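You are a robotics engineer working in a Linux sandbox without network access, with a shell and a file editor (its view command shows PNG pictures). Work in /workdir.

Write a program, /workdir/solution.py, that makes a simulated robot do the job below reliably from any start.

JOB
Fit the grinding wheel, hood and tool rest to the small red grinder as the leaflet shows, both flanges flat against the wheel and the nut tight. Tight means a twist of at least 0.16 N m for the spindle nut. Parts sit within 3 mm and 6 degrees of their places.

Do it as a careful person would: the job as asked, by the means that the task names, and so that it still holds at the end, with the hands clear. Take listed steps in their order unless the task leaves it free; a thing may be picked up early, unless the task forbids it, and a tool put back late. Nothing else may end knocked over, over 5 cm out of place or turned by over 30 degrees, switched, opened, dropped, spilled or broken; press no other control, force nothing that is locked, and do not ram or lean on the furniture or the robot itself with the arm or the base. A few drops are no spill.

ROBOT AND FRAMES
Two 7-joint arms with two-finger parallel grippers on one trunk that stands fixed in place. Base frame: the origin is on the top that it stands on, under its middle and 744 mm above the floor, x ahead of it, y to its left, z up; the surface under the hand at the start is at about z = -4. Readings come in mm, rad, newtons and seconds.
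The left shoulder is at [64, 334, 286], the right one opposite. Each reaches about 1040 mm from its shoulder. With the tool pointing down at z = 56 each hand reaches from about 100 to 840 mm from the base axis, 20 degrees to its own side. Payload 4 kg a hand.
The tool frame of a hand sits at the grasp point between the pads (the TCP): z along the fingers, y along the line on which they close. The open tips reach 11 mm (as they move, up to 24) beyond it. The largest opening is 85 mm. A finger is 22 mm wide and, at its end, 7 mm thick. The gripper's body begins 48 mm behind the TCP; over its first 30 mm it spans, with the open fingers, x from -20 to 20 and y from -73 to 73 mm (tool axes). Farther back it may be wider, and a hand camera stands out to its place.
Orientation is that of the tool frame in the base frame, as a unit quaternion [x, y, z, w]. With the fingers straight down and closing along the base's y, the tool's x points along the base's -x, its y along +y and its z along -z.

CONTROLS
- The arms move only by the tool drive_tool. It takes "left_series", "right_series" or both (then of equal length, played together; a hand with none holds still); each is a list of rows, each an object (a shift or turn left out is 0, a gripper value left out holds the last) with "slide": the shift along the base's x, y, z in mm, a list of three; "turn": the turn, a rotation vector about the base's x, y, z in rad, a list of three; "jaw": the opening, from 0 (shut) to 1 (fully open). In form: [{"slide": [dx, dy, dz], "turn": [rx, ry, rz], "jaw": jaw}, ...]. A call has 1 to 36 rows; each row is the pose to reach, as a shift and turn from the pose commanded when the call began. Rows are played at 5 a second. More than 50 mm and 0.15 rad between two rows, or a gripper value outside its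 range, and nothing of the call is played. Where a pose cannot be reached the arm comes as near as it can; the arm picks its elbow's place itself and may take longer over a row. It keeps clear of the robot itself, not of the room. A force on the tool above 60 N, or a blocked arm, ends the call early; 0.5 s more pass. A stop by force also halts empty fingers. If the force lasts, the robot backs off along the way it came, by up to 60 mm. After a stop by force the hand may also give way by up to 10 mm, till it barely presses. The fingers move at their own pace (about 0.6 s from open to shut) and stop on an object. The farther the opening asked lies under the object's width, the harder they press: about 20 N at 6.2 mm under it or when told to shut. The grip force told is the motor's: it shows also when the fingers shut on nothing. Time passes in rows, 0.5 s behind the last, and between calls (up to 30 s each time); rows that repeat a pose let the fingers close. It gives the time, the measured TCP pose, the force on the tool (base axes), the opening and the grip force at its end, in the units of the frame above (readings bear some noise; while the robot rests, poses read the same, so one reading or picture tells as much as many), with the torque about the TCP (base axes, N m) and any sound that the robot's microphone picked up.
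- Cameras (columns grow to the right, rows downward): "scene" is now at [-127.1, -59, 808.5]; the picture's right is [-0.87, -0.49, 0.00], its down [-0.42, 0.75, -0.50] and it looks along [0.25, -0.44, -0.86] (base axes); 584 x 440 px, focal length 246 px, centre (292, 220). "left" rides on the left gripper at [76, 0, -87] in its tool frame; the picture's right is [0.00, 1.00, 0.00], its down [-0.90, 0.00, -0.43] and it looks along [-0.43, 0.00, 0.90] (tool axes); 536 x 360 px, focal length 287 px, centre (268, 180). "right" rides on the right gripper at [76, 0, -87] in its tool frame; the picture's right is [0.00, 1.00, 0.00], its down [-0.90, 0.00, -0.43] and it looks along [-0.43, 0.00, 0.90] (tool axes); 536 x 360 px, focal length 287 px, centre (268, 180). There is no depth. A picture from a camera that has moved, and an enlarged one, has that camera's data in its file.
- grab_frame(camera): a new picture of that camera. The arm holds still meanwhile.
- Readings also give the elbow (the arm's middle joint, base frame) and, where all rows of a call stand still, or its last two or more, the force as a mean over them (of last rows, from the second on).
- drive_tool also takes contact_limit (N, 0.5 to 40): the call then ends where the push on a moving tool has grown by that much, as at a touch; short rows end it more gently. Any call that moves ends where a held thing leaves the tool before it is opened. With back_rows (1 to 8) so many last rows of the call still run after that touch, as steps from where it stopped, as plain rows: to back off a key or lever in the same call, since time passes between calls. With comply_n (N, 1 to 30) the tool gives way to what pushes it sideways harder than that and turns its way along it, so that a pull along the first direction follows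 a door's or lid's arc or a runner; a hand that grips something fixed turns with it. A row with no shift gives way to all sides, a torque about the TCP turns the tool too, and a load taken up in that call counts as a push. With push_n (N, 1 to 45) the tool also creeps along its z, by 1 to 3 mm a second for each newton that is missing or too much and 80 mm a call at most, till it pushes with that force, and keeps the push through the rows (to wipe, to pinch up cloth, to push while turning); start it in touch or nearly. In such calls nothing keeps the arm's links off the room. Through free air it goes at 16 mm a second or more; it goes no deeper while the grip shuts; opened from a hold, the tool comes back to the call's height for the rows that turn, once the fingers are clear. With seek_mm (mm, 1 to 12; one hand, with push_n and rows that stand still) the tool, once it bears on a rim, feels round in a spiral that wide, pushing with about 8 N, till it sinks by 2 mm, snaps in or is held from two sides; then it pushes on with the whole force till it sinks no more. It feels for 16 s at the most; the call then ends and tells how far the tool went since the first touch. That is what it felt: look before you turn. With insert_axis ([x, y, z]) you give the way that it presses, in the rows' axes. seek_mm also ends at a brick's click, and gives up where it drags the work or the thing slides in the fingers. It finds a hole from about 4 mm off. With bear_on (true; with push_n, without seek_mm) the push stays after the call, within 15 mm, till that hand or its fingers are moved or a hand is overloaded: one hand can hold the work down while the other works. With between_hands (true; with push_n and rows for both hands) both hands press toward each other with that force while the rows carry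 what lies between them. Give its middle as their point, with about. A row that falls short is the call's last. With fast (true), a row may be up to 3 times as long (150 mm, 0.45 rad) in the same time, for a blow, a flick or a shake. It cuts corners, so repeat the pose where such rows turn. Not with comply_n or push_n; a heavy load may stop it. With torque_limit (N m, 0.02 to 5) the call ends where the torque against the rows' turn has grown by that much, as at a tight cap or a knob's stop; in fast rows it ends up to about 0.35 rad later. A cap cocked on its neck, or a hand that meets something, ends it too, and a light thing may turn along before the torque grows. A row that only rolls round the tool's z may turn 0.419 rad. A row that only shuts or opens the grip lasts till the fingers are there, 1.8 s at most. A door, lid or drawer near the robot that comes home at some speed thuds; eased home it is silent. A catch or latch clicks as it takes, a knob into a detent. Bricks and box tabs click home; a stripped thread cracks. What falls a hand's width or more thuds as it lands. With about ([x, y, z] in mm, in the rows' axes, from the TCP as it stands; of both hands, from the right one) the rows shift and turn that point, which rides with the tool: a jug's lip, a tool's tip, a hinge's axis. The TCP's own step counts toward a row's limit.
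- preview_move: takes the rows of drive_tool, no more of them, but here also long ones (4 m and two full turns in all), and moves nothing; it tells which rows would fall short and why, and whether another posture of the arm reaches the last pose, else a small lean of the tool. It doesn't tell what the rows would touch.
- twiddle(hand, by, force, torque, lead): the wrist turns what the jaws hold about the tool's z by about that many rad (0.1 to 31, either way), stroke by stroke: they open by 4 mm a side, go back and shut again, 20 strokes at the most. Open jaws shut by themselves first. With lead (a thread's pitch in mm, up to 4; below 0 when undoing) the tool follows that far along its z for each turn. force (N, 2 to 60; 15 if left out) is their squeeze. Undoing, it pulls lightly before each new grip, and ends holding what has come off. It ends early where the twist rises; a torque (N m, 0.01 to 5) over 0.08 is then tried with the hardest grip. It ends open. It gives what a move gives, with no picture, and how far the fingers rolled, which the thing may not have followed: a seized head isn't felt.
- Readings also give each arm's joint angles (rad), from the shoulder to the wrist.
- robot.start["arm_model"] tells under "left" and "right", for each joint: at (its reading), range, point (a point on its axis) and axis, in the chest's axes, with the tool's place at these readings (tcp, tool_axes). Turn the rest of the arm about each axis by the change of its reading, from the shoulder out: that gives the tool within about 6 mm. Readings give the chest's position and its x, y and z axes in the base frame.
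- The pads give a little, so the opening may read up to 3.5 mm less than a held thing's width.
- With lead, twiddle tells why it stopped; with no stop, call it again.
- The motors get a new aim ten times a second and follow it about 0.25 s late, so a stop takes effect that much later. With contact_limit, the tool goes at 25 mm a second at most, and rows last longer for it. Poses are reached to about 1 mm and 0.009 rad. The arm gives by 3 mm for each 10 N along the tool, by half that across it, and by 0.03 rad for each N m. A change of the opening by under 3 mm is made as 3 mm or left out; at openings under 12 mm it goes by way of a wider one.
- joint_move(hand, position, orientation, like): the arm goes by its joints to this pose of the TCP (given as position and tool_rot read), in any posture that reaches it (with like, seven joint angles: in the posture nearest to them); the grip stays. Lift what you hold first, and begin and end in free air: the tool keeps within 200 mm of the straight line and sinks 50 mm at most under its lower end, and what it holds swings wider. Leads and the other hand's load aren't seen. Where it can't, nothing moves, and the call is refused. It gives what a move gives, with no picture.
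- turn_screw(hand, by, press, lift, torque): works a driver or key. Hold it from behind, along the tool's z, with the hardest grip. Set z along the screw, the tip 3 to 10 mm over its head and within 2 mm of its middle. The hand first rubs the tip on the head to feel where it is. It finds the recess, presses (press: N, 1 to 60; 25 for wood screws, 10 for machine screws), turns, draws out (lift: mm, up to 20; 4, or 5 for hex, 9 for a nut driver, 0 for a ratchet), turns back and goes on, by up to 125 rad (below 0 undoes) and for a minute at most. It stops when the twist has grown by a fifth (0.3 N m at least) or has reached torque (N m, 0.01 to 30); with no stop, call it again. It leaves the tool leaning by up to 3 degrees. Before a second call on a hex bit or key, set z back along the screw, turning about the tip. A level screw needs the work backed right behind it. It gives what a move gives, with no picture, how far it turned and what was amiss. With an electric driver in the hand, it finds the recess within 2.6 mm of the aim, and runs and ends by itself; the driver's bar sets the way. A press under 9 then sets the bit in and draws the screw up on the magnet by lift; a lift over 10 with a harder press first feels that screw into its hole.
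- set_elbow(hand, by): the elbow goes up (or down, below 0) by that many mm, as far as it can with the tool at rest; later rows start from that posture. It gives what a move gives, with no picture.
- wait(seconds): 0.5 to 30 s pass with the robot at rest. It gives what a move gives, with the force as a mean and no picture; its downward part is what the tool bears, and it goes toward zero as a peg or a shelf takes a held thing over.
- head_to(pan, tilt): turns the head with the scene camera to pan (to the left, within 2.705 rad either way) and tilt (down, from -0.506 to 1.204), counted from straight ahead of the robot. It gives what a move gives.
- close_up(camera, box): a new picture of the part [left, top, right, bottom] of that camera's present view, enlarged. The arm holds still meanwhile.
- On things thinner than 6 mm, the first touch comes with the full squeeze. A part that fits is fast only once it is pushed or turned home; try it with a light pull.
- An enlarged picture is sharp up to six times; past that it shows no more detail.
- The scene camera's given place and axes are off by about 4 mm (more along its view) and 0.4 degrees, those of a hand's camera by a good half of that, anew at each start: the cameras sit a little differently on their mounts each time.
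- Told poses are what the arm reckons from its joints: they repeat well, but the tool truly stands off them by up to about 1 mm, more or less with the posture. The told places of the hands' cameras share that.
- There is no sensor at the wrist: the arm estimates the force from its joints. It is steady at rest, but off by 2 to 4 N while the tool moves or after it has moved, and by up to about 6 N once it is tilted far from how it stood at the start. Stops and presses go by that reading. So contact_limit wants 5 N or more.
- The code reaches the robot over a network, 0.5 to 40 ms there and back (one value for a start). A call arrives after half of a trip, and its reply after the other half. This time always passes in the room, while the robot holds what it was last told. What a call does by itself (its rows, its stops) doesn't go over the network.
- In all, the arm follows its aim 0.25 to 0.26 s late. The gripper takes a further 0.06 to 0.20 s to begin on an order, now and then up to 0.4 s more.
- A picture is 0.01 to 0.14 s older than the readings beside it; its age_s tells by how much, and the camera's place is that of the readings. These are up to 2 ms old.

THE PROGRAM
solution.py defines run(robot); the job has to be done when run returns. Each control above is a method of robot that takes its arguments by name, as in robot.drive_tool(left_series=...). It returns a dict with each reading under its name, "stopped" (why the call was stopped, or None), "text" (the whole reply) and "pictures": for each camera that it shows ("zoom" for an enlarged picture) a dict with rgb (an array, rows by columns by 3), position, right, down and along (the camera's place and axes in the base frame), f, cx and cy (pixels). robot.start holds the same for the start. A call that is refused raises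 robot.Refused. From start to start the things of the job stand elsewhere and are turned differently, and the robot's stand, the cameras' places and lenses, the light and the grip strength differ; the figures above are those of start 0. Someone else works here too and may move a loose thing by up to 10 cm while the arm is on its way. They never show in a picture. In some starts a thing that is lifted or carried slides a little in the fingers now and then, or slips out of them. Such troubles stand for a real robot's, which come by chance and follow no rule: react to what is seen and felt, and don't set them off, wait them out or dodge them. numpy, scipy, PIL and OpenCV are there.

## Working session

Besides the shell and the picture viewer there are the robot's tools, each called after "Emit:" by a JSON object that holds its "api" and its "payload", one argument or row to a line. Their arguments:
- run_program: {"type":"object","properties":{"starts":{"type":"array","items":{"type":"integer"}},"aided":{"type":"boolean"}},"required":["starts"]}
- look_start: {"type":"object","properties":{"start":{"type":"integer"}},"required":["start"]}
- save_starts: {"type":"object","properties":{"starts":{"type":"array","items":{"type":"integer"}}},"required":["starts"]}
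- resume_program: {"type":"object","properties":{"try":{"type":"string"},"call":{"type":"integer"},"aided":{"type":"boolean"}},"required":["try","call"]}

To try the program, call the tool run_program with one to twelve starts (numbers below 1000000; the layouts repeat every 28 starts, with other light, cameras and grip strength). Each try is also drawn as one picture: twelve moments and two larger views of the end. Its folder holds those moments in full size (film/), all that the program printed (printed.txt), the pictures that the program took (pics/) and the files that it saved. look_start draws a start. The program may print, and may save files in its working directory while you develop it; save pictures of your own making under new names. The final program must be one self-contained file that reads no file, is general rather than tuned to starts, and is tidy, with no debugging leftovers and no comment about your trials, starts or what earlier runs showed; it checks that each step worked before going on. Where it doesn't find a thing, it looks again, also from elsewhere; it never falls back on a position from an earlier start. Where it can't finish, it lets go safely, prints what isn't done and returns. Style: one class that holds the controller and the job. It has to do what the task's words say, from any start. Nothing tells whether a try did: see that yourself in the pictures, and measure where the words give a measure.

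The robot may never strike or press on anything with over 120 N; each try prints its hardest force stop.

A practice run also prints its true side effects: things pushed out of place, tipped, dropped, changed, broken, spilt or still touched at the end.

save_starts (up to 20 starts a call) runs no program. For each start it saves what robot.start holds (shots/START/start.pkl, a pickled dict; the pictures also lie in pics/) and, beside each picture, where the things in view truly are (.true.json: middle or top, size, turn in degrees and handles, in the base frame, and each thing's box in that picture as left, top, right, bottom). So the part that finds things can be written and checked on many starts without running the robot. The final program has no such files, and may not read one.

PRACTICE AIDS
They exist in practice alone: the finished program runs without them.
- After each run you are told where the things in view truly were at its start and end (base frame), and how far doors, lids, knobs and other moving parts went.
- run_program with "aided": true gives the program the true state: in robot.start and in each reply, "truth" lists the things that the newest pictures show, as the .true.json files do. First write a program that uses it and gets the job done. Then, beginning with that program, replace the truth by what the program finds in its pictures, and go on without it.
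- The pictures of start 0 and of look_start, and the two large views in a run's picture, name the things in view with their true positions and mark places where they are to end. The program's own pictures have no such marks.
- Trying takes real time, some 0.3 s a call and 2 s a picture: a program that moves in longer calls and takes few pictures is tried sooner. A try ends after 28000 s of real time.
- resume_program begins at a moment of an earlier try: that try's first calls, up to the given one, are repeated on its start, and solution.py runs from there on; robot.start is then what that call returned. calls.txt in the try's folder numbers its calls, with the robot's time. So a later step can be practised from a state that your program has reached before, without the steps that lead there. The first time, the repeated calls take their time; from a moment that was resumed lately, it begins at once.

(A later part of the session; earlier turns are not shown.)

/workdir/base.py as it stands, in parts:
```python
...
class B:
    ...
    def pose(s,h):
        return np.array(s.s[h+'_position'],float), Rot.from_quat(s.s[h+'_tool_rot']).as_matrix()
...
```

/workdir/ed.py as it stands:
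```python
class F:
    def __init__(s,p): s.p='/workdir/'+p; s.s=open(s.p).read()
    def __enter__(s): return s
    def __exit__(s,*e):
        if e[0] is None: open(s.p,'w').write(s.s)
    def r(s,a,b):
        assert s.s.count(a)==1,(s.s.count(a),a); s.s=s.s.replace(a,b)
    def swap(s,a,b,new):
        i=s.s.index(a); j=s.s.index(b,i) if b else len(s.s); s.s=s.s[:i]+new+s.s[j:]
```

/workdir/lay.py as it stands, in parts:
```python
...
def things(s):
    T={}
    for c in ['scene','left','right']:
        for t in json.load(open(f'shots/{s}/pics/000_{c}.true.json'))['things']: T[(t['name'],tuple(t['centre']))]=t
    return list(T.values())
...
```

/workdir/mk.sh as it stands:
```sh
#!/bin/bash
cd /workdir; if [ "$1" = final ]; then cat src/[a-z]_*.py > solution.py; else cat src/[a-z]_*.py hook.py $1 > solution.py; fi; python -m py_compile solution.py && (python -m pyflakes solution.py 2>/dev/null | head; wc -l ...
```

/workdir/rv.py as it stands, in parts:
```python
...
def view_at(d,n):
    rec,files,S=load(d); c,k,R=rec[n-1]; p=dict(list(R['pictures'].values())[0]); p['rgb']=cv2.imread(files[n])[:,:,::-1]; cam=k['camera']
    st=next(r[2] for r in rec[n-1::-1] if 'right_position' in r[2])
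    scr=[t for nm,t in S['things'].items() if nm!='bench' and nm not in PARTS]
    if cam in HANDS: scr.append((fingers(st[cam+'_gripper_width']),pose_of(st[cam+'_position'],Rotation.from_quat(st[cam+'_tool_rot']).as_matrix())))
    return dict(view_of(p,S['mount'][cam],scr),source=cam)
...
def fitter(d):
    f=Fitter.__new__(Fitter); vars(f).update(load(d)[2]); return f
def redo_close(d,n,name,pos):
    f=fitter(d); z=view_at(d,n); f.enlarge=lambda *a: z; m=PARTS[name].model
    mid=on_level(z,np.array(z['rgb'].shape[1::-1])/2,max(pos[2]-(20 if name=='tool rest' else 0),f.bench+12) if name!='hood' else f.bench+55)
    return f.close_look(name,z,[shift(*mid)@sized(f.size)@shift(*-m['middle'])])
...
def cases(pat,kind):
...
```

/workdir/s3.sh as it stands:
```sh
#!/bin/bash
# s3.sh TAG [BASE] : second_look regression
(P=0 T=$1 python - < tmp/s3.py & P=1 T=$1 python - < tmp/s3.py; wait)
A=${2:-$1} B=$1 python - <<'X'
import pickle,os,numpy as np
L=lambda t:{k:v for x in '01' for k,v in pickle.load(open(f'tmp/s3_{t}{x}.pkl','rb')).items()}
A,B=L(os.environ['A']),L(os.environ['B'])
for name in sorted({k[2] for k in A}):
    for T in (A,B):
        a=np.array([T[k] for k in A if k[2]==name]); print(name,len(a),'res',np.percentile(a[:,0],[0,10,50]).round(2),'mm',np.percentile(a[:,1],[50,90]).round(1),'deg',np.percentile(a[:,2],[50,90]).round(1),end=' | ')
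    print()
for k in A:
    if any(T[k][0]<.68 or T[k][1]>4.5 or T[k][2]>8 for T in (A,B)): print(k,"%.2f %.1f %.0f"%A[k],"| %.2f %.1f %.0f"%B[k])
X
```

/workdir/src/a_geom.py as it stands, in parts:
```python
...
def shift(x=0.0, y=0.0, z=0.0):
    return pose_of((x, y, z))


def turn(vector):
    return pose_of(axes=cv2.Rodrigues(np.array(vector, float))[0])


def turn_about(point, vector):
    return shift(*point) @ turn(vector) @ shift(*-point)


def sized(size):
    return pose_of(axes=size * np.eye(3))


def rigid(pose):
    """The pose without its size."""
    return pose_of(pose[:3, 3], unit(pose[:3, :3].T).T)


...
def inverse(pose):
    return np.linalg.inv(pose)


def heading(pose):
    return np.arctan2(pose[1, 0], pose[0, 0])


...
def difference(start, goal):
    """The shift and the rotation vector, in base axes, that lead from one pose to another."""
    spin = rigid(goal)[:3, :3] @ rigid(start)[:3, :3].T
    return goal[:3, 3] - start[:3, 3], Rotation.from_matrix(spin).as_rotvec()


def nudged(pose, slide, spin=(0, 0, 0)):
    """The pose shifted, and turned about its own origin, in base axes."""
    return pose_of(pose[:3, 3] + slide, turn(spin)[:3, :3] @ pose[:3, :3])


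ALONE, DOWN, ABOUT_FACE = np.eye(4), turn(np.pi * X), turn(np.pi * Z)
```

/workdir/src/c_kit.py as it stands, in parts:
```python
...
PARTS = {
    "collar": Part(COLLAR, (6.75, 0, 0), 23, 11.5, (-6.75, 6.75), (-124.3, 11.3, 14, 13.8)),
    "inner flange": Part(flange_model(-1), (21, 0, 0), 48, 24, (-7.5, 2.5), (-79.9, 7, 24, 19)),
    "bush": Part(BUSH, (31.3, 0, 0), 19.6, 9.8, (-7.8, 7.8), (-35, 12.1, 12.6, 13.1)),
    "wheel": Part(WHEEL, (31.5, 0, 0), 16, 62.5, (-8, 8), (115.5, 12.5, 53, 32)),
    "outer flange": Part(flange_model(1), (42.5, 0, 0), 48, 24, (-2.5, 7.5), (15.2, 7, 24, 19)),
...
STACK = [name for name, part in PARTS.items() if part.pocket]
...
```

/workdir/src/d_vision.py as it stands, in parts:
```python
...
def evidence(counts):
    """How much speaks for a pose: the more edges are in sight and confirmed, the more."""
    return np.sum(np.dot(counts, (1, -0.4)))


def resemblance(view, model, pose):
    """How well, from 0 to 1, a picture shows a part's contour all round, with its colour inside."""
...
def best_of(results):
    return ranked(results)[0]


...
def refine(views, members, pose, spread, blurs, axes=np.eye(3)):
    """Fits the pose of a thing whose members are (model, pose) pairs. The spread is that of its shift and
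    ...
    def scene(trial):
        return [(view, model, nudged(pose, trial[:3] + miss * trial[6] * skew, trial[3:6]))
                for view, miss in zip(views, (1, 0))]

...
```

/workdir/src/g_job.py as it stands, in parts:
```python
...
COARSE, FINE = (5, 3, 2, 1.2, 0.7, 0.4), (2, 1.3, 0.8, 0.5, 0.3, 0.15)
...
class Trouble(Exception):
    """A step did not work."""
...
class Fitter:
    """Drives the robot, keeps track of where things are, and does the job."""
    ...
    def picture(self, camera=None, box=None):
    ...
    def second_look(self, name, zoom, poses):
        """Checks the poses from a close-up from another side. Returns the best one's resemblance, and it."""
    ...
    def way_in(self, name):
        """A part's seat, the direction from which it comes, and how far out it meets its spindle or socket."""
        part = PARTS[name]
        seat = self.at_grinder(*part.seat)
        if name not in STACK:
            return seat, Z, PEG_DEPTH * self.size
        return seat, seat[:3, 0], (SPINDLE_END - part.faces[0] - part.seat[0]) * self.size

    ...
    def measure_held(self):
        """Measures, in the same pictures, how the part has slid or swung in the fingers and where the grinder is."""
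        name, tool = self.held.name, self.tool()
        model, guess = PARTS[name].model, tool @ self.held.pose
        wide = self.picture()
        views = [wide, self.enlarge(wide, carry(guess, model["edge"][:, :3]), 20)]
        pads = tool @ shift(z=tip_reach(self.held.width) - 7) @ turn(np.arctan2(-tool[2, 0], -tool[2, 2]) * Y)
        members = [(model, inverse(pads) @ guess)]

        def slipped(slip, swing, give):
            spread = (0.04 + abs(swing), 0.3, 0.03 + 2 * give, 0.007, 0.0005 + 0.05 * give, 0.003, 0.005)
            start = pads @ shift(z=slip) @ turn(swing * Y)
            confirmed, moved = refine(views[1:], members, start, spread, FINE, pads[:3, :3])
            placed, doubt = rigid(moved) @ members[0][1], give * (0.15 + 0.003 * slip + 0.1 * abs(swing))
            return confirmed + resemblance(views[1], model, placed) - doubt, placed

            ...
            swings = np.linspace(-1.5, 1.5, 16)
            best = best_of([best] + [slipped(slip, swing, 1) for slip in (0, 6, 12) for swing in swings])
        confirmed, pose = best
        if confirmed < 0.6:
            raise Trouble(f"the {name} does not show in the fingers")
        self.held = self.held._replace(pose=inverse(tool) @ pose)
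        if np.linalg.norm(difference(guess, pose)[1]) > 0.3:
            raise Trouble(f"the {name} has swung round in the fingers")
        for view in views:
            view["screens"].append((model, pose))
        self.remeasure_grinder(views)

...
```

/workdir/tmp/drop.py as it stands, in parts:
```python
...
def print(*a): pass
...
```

```bash
cd /workdir && cat > tmp/s4.py <<'E'
from rv import *
d='runs/035_start52'; name='tool rest'; m=PARTS[name].model
r1,z,poses=redo_close(d,531,name,np.array([358.8,-183,45.8])); z2=dict(view_at(d,541),screens=()); f=fitter(d); f.enlarge=lambda *a: z2; f.look_at=lambda *a: z2
print(z['source'],z2['source'],z['camera'][:3,3],z2['camera'][:3,3])
import dev
g=Fitter.second_look.__globals__; t0=g['triangulate']
def t(v,mo,p,*a):
    r=t0(v,mo,p,*a); print(p[:3,3],'y%.0f t%.0f'%(np.degrees(heading(p)),np.degrees(np.arccos(rigid(p)[2,2]))),'-> %.0f %.2f'%r[:2],r[2][:3,3],'y%.0f t%.1f'%(np.degrees(heading(r[2])),np.degrees(np.arccos(rigid(r[2])[2,2].clip(-1,1))))); return r
g['triangulate']=t
f.second_look(name,z,poses)
E
python - < tmp/s4.py
```

```text
left left [ 345.53 -186.61  473.09] [ 498.44 -183.14  236.06]
[ 358.76 -183.04   45.4 ] y37 t6 -> 69 0.97 [ 358.06 -183.11   49.57] y37 t1.0
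[ 357.34 -180.77   43.35] y-143 t3 -> 72 0.67 [ 357.24 -183.08   48.42] y-143 t1.4
[ 356.96 -183.08   47.98] y37 t1 -> 66 0.99 [ 358.04 -183.12   49.55] y37 t0.9
[ 347.64 -182.26   32.86] y47 t30 -> 41 0.75 [ 358.68 -183.13   48.48] y37 t6.5
[ 358.46 -183.12   54.16] y37 t6 -> 62 0.95 [ 358.09 -183.1    49.63] y37 t1.4
[ 361.94 -182.81   54.27] y-143 t3 -> 71 0.67 [ 357.26 -183.08   48.44] y-143 t1.4
[ 350.83 -188.5    51.24] y-143 t30 -> -13 0.38 [ 355.98 -184.35   51.67] y-143 t12.2
[ 378.05 -169.95   40.07] y37 t67 -> -105 0.07 [ 381.13 -172.13   28.85] y-38 t86.6
[ 353.26 -194.61   49.6 ] y38 t37 -> 9 0.55 [ 357.29 -185.1    52.77] y36 t13.3
[ 348.15 -165.54   40.07] y-54 t67 -> -146 0.02 [ 347.54 -164.55   29.42] y-23 t72.4
[ 361.17 -182.41   54.29] y37 t1 -> 65 0.99 [ 358.04 -183.12   49.55] y37 t0.9
[ 372.59 -183.44   51.12] y47 t30 -> 52 0.91 [ 358.11 -183.75   49.01] y37 t5.2
[ 360.87 -182.82   54.29] y-143 t0 -> 72 0.67 [ 357.26 -183.08   48.44] y-143 t1.4
[ 366.77 -191.86   51.64] y-144 t28 -> -70 0.15 [ 369.95 -189.55   66.22] y-143 t35.4
[ 378.92 -181.08   45.63] y-120 t51 -> -156 0.04 [ 375.55 -179.96   42.69] y-102 t72.0
[ 378.11 -170.03   40.07] y37 t67 -> -127 0.16 [ 378.62 -168.79   28.04] y-2 t87.3
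[ 357.24 -183.08   48.42] y-143 t0 -> 48 0.66 [ 357.26 -183.1    48.5 ] y-143 t0.0
```

```bash
cd /workdir && python - <<'E'
from ed import F
with F('src/d_vision.py') as f:
    f.r('''    return evidence(counts), min(resemblance(*entry) for entry in scene(values)), scene(values)[1][2]''','''    likeness = min(resemblance(*entry) for entry in scene(values))
    return evidence(counts) + 120 * likeness, likeness, scene(values)[1][2]''')
    f.r("Returns the evidence for it, the lesser","Returns a score for it, the lesser")
E
./mk.sh; ./s3.sh n o | cut -c1-200; cat > tmp/fl.py <<'E'
from rv import *
import collections,os
D=collections.defaultdict(list)
for kind in ('off_seat','inspect'):
  for d,n,make,a in cases('runs/03[01345]*',kind):
    name=a[0]
    if name not in('tool rest','inner flange','outer flange'): continue
    f=make(); z=f.picture(box=[0,0,1,1]); m=PARTS[name].model; seat,way,_=f.way_in(name)
    guess,spread=(nudged(seat, difference(seat, f.things[name][1])[0] @ way * way),(1, 0.2, 0.1, 0, 0.01, 0.01, 0)) if name in STACK else (seat,(1,1,0,0,0,.02,0))
    row=[]
    for flip in (ALONE,turn_about(m['middle'],np.pi*Z)):
        c,p=best_of(refine([z],[(m,ALONE)],guess@sized(f.size)@flip,spread,b,seat[:3,:3]) for b in ((3,*FINE),FINE[2:])); row+=[c,resemblance(z,m,p)]
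    D[name].append((d[5:],*row))
for k,v in D.items():
    a=np.array([x[1:] for x in v]); print(k,len(v),'dshare',np.percentile(a[:,0]-a[:,2],[0,3,10,50]),'dres',np.percentile(a[:,1]-a[:,3],[0,3,10,50]))
    for x in sorted(v,key=lambda x:x[1]+x[2]-x[3]-x[4])[:4]: print('   ',x[0],np.array(x[1:]))
E
python - < tmp/fl.py
```

```text
1815 solution.py
51.132453027
62.796852842
bush 9 res [0.31 0.56 0.98] mm [0.9 5. ] deg [0.3 3.2] | bush 9 res [0.31 0.79 0.98] mm [0.9 3.9] deg [ 0.3 15.6] | 
collar 7 res [0.75 0.79 0.99] mm [1.2 4.9] deg [0.4 1.6] | collar 7 res [0.82 0.83 0.99] mm [1.2 4.8] deg [0.4 1.6] | 
hood 13 res [0.79 0.82 0.9 ] mm [1.6 2.2] deg [0.5 1.8] | hood 13 res [0.79 0.82 0.9 ] mm [1.6 2.2] deg [0.5 1.8] | 
inner flange 7 res [0.9  0.94 0.97] mm [1.2 1.6] deg [0.8 1.4] | inner flange 7 res [0.9  0.94 0.97] mm [1.2 1.6] deg [0.8 1.4] | 
nut 23 res [0.61 0.71 0.88] mm [1.  1.7] deg [0.7 1.6] | nut 23 res [0.61 0.74 0.9 ] mm [1.  1.7] deg [0.6 1.6] | 
outer flange 21 res [0.88 0.89 0.95] mm [1.2 2.1] deg [0.7 1.1] | outer flange 21 res [0.88 0.9  0.97] mm [1.2 2.1] deg [0.7 1.1] | 
tool rest 99 res [0.61 0.69 0.89] mm [1.4 2.4] deg [0.3 0.9] | tool rest 99 res [0.61 0.69 0.89] mm [1.4 2.4] deg [0.3 0.9] | 
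wheel 14 res [0.41 0.77 0.94] mm [1.5 2.3] deg [0.3 1.2] | wheel 14 res [0.41 0.77 0.94] mm [1.5 2.3] deg [0.3 1.2] | 
('028.13', 84, 'tool rest') 0.67 1.0 0 | 0.67 1.0 0
('029.19', 96, 'tool rest') 0.61 1.8 1 | 0.61 1.8 1
('029.19', 98, 'tool rest') 0.68 1.4 0 | 0.66 1.4 0
('029.19', 106, 'tool rest') 0.67 1.5 0 | 0.67 1.5 0
('033.42', 64, 'wheel') 0.41 72.4 5 | 0.41 72.4 5
('029.18', 32, 'tool rest') 0.61 1.0 1 | 0.61 1.0 1
('032.35', 48, 'collar') 0.82 6.3 1 | 0.82 6.3 1
('032.37', 166, 'bush') 0.31 14.5 13 | 0.31 14.5 13
('032.37', 168, 'bush') 0.62 2.7 1 | 0.91 1.3 25
('033.38', 62, 'nut') 0.61 0.3 1 | 0.61 0.3 1
('033.38', 68, 'nut') 0.68 2.9 1 | 0.68 2.9 1
('034.37', 30, 'tool rest') 0.66 1.4 1 | 0.66 1.4 1
inner flange 47 dshare [0.35 0.35 0.36 0.38] dres [-0.01 -0.    0.    0.02]
    034_start47 [0.91 0.98 0.56 0.99]
    030_start26 [0.92 0.97 0.56 0.98]
    035_start57 [0.89 0.99 0.53 0.99]
    034_start35 [0.88 1.   0.52 0.99]
outer flange 46 dshare [-0.68 -0.44 -0.04  0.  ] dres [-0.9  -0.55 -0.02  0.  ]
    034_start45 [0.09 0.09 0.77 1.  ]
    033_start42 [0.12 0.17 0.77 1.  ]
    034_start49 [0.64 0.99 0.7  0.99]
    034_start45 [0.67 0.98 0.71 1.  ]
tool rest 40 dshare [-0.23 -0.17 -0.05  0.13] dres [-0.3  -0.09  0.02  0.2 ]
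    035_start52 [0.57 0.69 0.81 0.99]
    030_start21 [0.66 0.81 0.82 0.92]
    030_start25 [0.61 0.91 0.78 0.9 ]
    034_start49 [0.64 1.   0.81 0.98]
```

```bash
cd /workdir && cat > tmp/fl2.py <<'E'
from rv import *
import collections,os
D=collections.defaultdict(list)
g=Fitter.measure_held.__globals__; b0=g['best_of']; last=[0]
def b(r):
    r=b0(r); last[0]=r[0]; return r
g['best_of']=b
for d,n,make,a in cases(os.environ['R'],'measure_held'):
    f=make(); name=f.held.name
    if name not in('tool rest','inner flange','outer flange') or sum(x[0]==d[5:] for x in D[name])>(name=='tool rest'): continue
    m=PARTS[name].model; row=[]
    for flip in (ALONE,ABOUT_FACE):
        f=make(); f.held=f.held._replace(pose=f.held.pose@flip); f.remeasure_grinder=lambda v:0
        try: f.measure_held()
        except Trouble: pass
        row.append(last[0])
    D[name].append((d[5:],*row))
for k,v in D.items():
    a=np.array([x[1:] for x in v]); print(k,len(v),'true',np.percentile(a[:,0],[0,10,50]),'d',np.percentile(a[:,0]-a[:,1],[0,3,10,25,50]))
    print('   ',*[(x[0],np.array(x[1:])) for x in sorted(v,key=lambda x:x[1]-x[2])[:4]])
E
(R='runs/03[013]*' python - < tmp/fl2.py & R='runs/03[45]*' python - < tmp/fl2.py; wait) | sed 's/array//g; s/, dtype=float32//g'
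```

```text
inner flange 23 true [1.64 1.73 1.84] d [0.36 0.36 0.37 0.37 0.41]
    ('031_start30', ([1.74, 1.38])) ('030_start27', ([1.64, 1.28])) ('033_start28', ([1.77, 1.4 ])) ('030_start25', ([1.7 , 1.34]))
outer flange 21 true [1.48 1.64 1.72] d [-0.03 -0.02  0.01  0.03  0.07]
    ('033_start28', ([1.48, 1.51])) ('030_start21', ([1.7 , 1.72])) ('031_start31', ([1.68, 1.67])) ('031_start28', ([1.51, 1.49]))
tool rest 19 true [1.24 1.41 1.52] d [0.06 0.1  0.16 0.2  0.28]
    ('033_start39', ([1.24, 1.18])) ('030_start22', ([1.43, 1.29])) ('031_start31', ([1.43, 1.26])) ('030_start21', ([1.48, 1.31]))
inner flange 24 true [1.58 1.74 1.85] d [0.32 0.33 0.35 0.37 0.4 ]
    ('034_start37', ([1.58, 1.27])) ('035_start53', ([1.75, 1.41])) ('034_start35', ([1.8 , 1.45])) ('034_start43', ([1.82, 1.46]))
outer flange 23 true [1.53 1.56 1.7 ] d [0.01 0.01 0.02 0.04 0.06]
    ('034_start44', ([1.64, 1.63])) ('034_start49', ([1.68, 1.66])) ('034_start43', ([1.74, 1.73])) ('035_start61', ([1.53, 1.51]))
tool rest 25 true [1.13 1.4  1.58] d [-0.46 -0.08  0.11  0.21  0.35]
    ('035_start52', ([1.18, 1.63])) ('035_start59', ([1.13, 1.07])) ('035_start55', ([1.49, 1.39])) ('035_start57', ([1.55, 1.43]))
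```

```bash
cd /workdir && python - <<'E'
from ed import F
with F('src/g_job.py') as f:
    f.swap('''        members = [(model, inverse(pads) @ guess)]''','''        for view in views:
            view["screens"].append''','''
        def slipped(slip, swing, give=1, flip=ALONE):
            spread = (0.04 + abs(swing), 0.3, 0.03 + 2 * give, 0.007, 0.0005 + 0.05 * give, 0.003, 0.005)
            start, local = pads @ shift(z=slip) @ turn(swing * Y), inverse(pads) @ guess @ flip
            confirmed, moved = refine(views[1:], [(model, local)], start, spread, FINE, pads[:3, :3])
            placed, doubt = rigid(moved) @ local, 0.15 + 0.003 * slip + 0.1 * (abs(swing) + (flip is ABOUT_FACE))
            return confirmed + resemblance(views[1], model, placed) - give * doubt, placed

        swings = [0] if name in STACK else (0, -0.12, 0.12)
        best = best_of([slipped(0, 0, give=0), slipped(0, 0, flip=ABOUT_FACE)]
                       + [slipped(slip, swing) for slip in range(0, 28, 4) for swing in swings])
        if best[0] < 1.2:
            swings = np.linspace(-1.5, 1.5, 16)
            best = best_of([best] + [slipped(slip, swing) for slip in (0, 6, 12) for swing in swings])
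        confirmed, pose = best
        if confirmed < 0.6:
            raise Trouble(f"the {name} does not show in the fingers")
        self.held = self.held._replace(pose=inverse(tool) @ pose)
        if np.linalg.norm(difference(guess, pose)[1]) > 0.3:
            raise Trouble(f"the {name} is the wrong way round in the fingers")
''')
E
./mk.sh; cat > tmp/fl3.py <<'E'
from rv import *
import os
k=0
for d,n,make,a in cases(os.environ['R'],'measure_held'):
    f=make(); f.remeasure_grinder=lambda v:0; k+=1
    try: f.measure_held()
    except Trouble as e: print(d,n,e)
print(k)
E
(R='runs/03[34]*' python - < tmp/fl3.py & R='runs/03[15]*' python - < tmp/fl3.py; wait); for s in 50 54 55 56 57 58 60 61; do grep -E "OFF hood" runs/035_start$s/log.txt | awk '{printf "%s ",$0}' | sed 's/  */ /g'; echo; done
```

```text
1815 solution.py
159
runs/031_start31 505 the tool rest is the wrong way round in the fingers
runs/035_start52 560 the tool rest is the wrong way round in the fingers
runs/035_start59 447 the tool rest is the wrong way round in the fingers
154
 447 676 OFF hood 1.3 0.023 [ 0.1 -0.8 -1.3] 480 732 OFF hood 2.2 0.019 [-0.4 -1.9 -1.3] 
 603 897 OFF hood 2.4 0.026 [-1.8 -1.1 -1.5] 633 940 OFF hood 3.6 0.022 [-1.4 -3. -1.4] 
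 495 773 OFF hood 1.8 0.024 [ 0.2 -1.4 -1.2] 525 822 OFF hood 3.5 0.023 [ 0.5 -2.9 -2.1] 
 443 700 OFF hood 2.1 0.019 [ 0.1 -1.1 -2. ] 473 742 OFF hood 3.2 0.025 [ 0.2 -2.6 -2.1] 
 484 767 OFF hood 1.6 0.030 [ 0.1 -1.3 -0.9] 514 814 OFF hood 3.4 0.020 [ 0.8 -3.1 -0.3] 
 486 728 OFF hood 1.9 0.024 [-0.3 -1.2 -1.7] 520 781 OFF hood 3.3 0.018 [-0.2 -3.1 -0.7] 
 419 617 OFF hood 1.7 0.028 [-0.2 -1.2 -1.5] 448 658 OFF hood 3.4 0.018 [ 0.1 -3. -1.6] 
 406 605 OFF hood 1.7 0.030 [ 0.6 -1. -1.6] 465 702 OFF hood 4.0 0.019 [ 0.2 -3.7 -1.5] 
```

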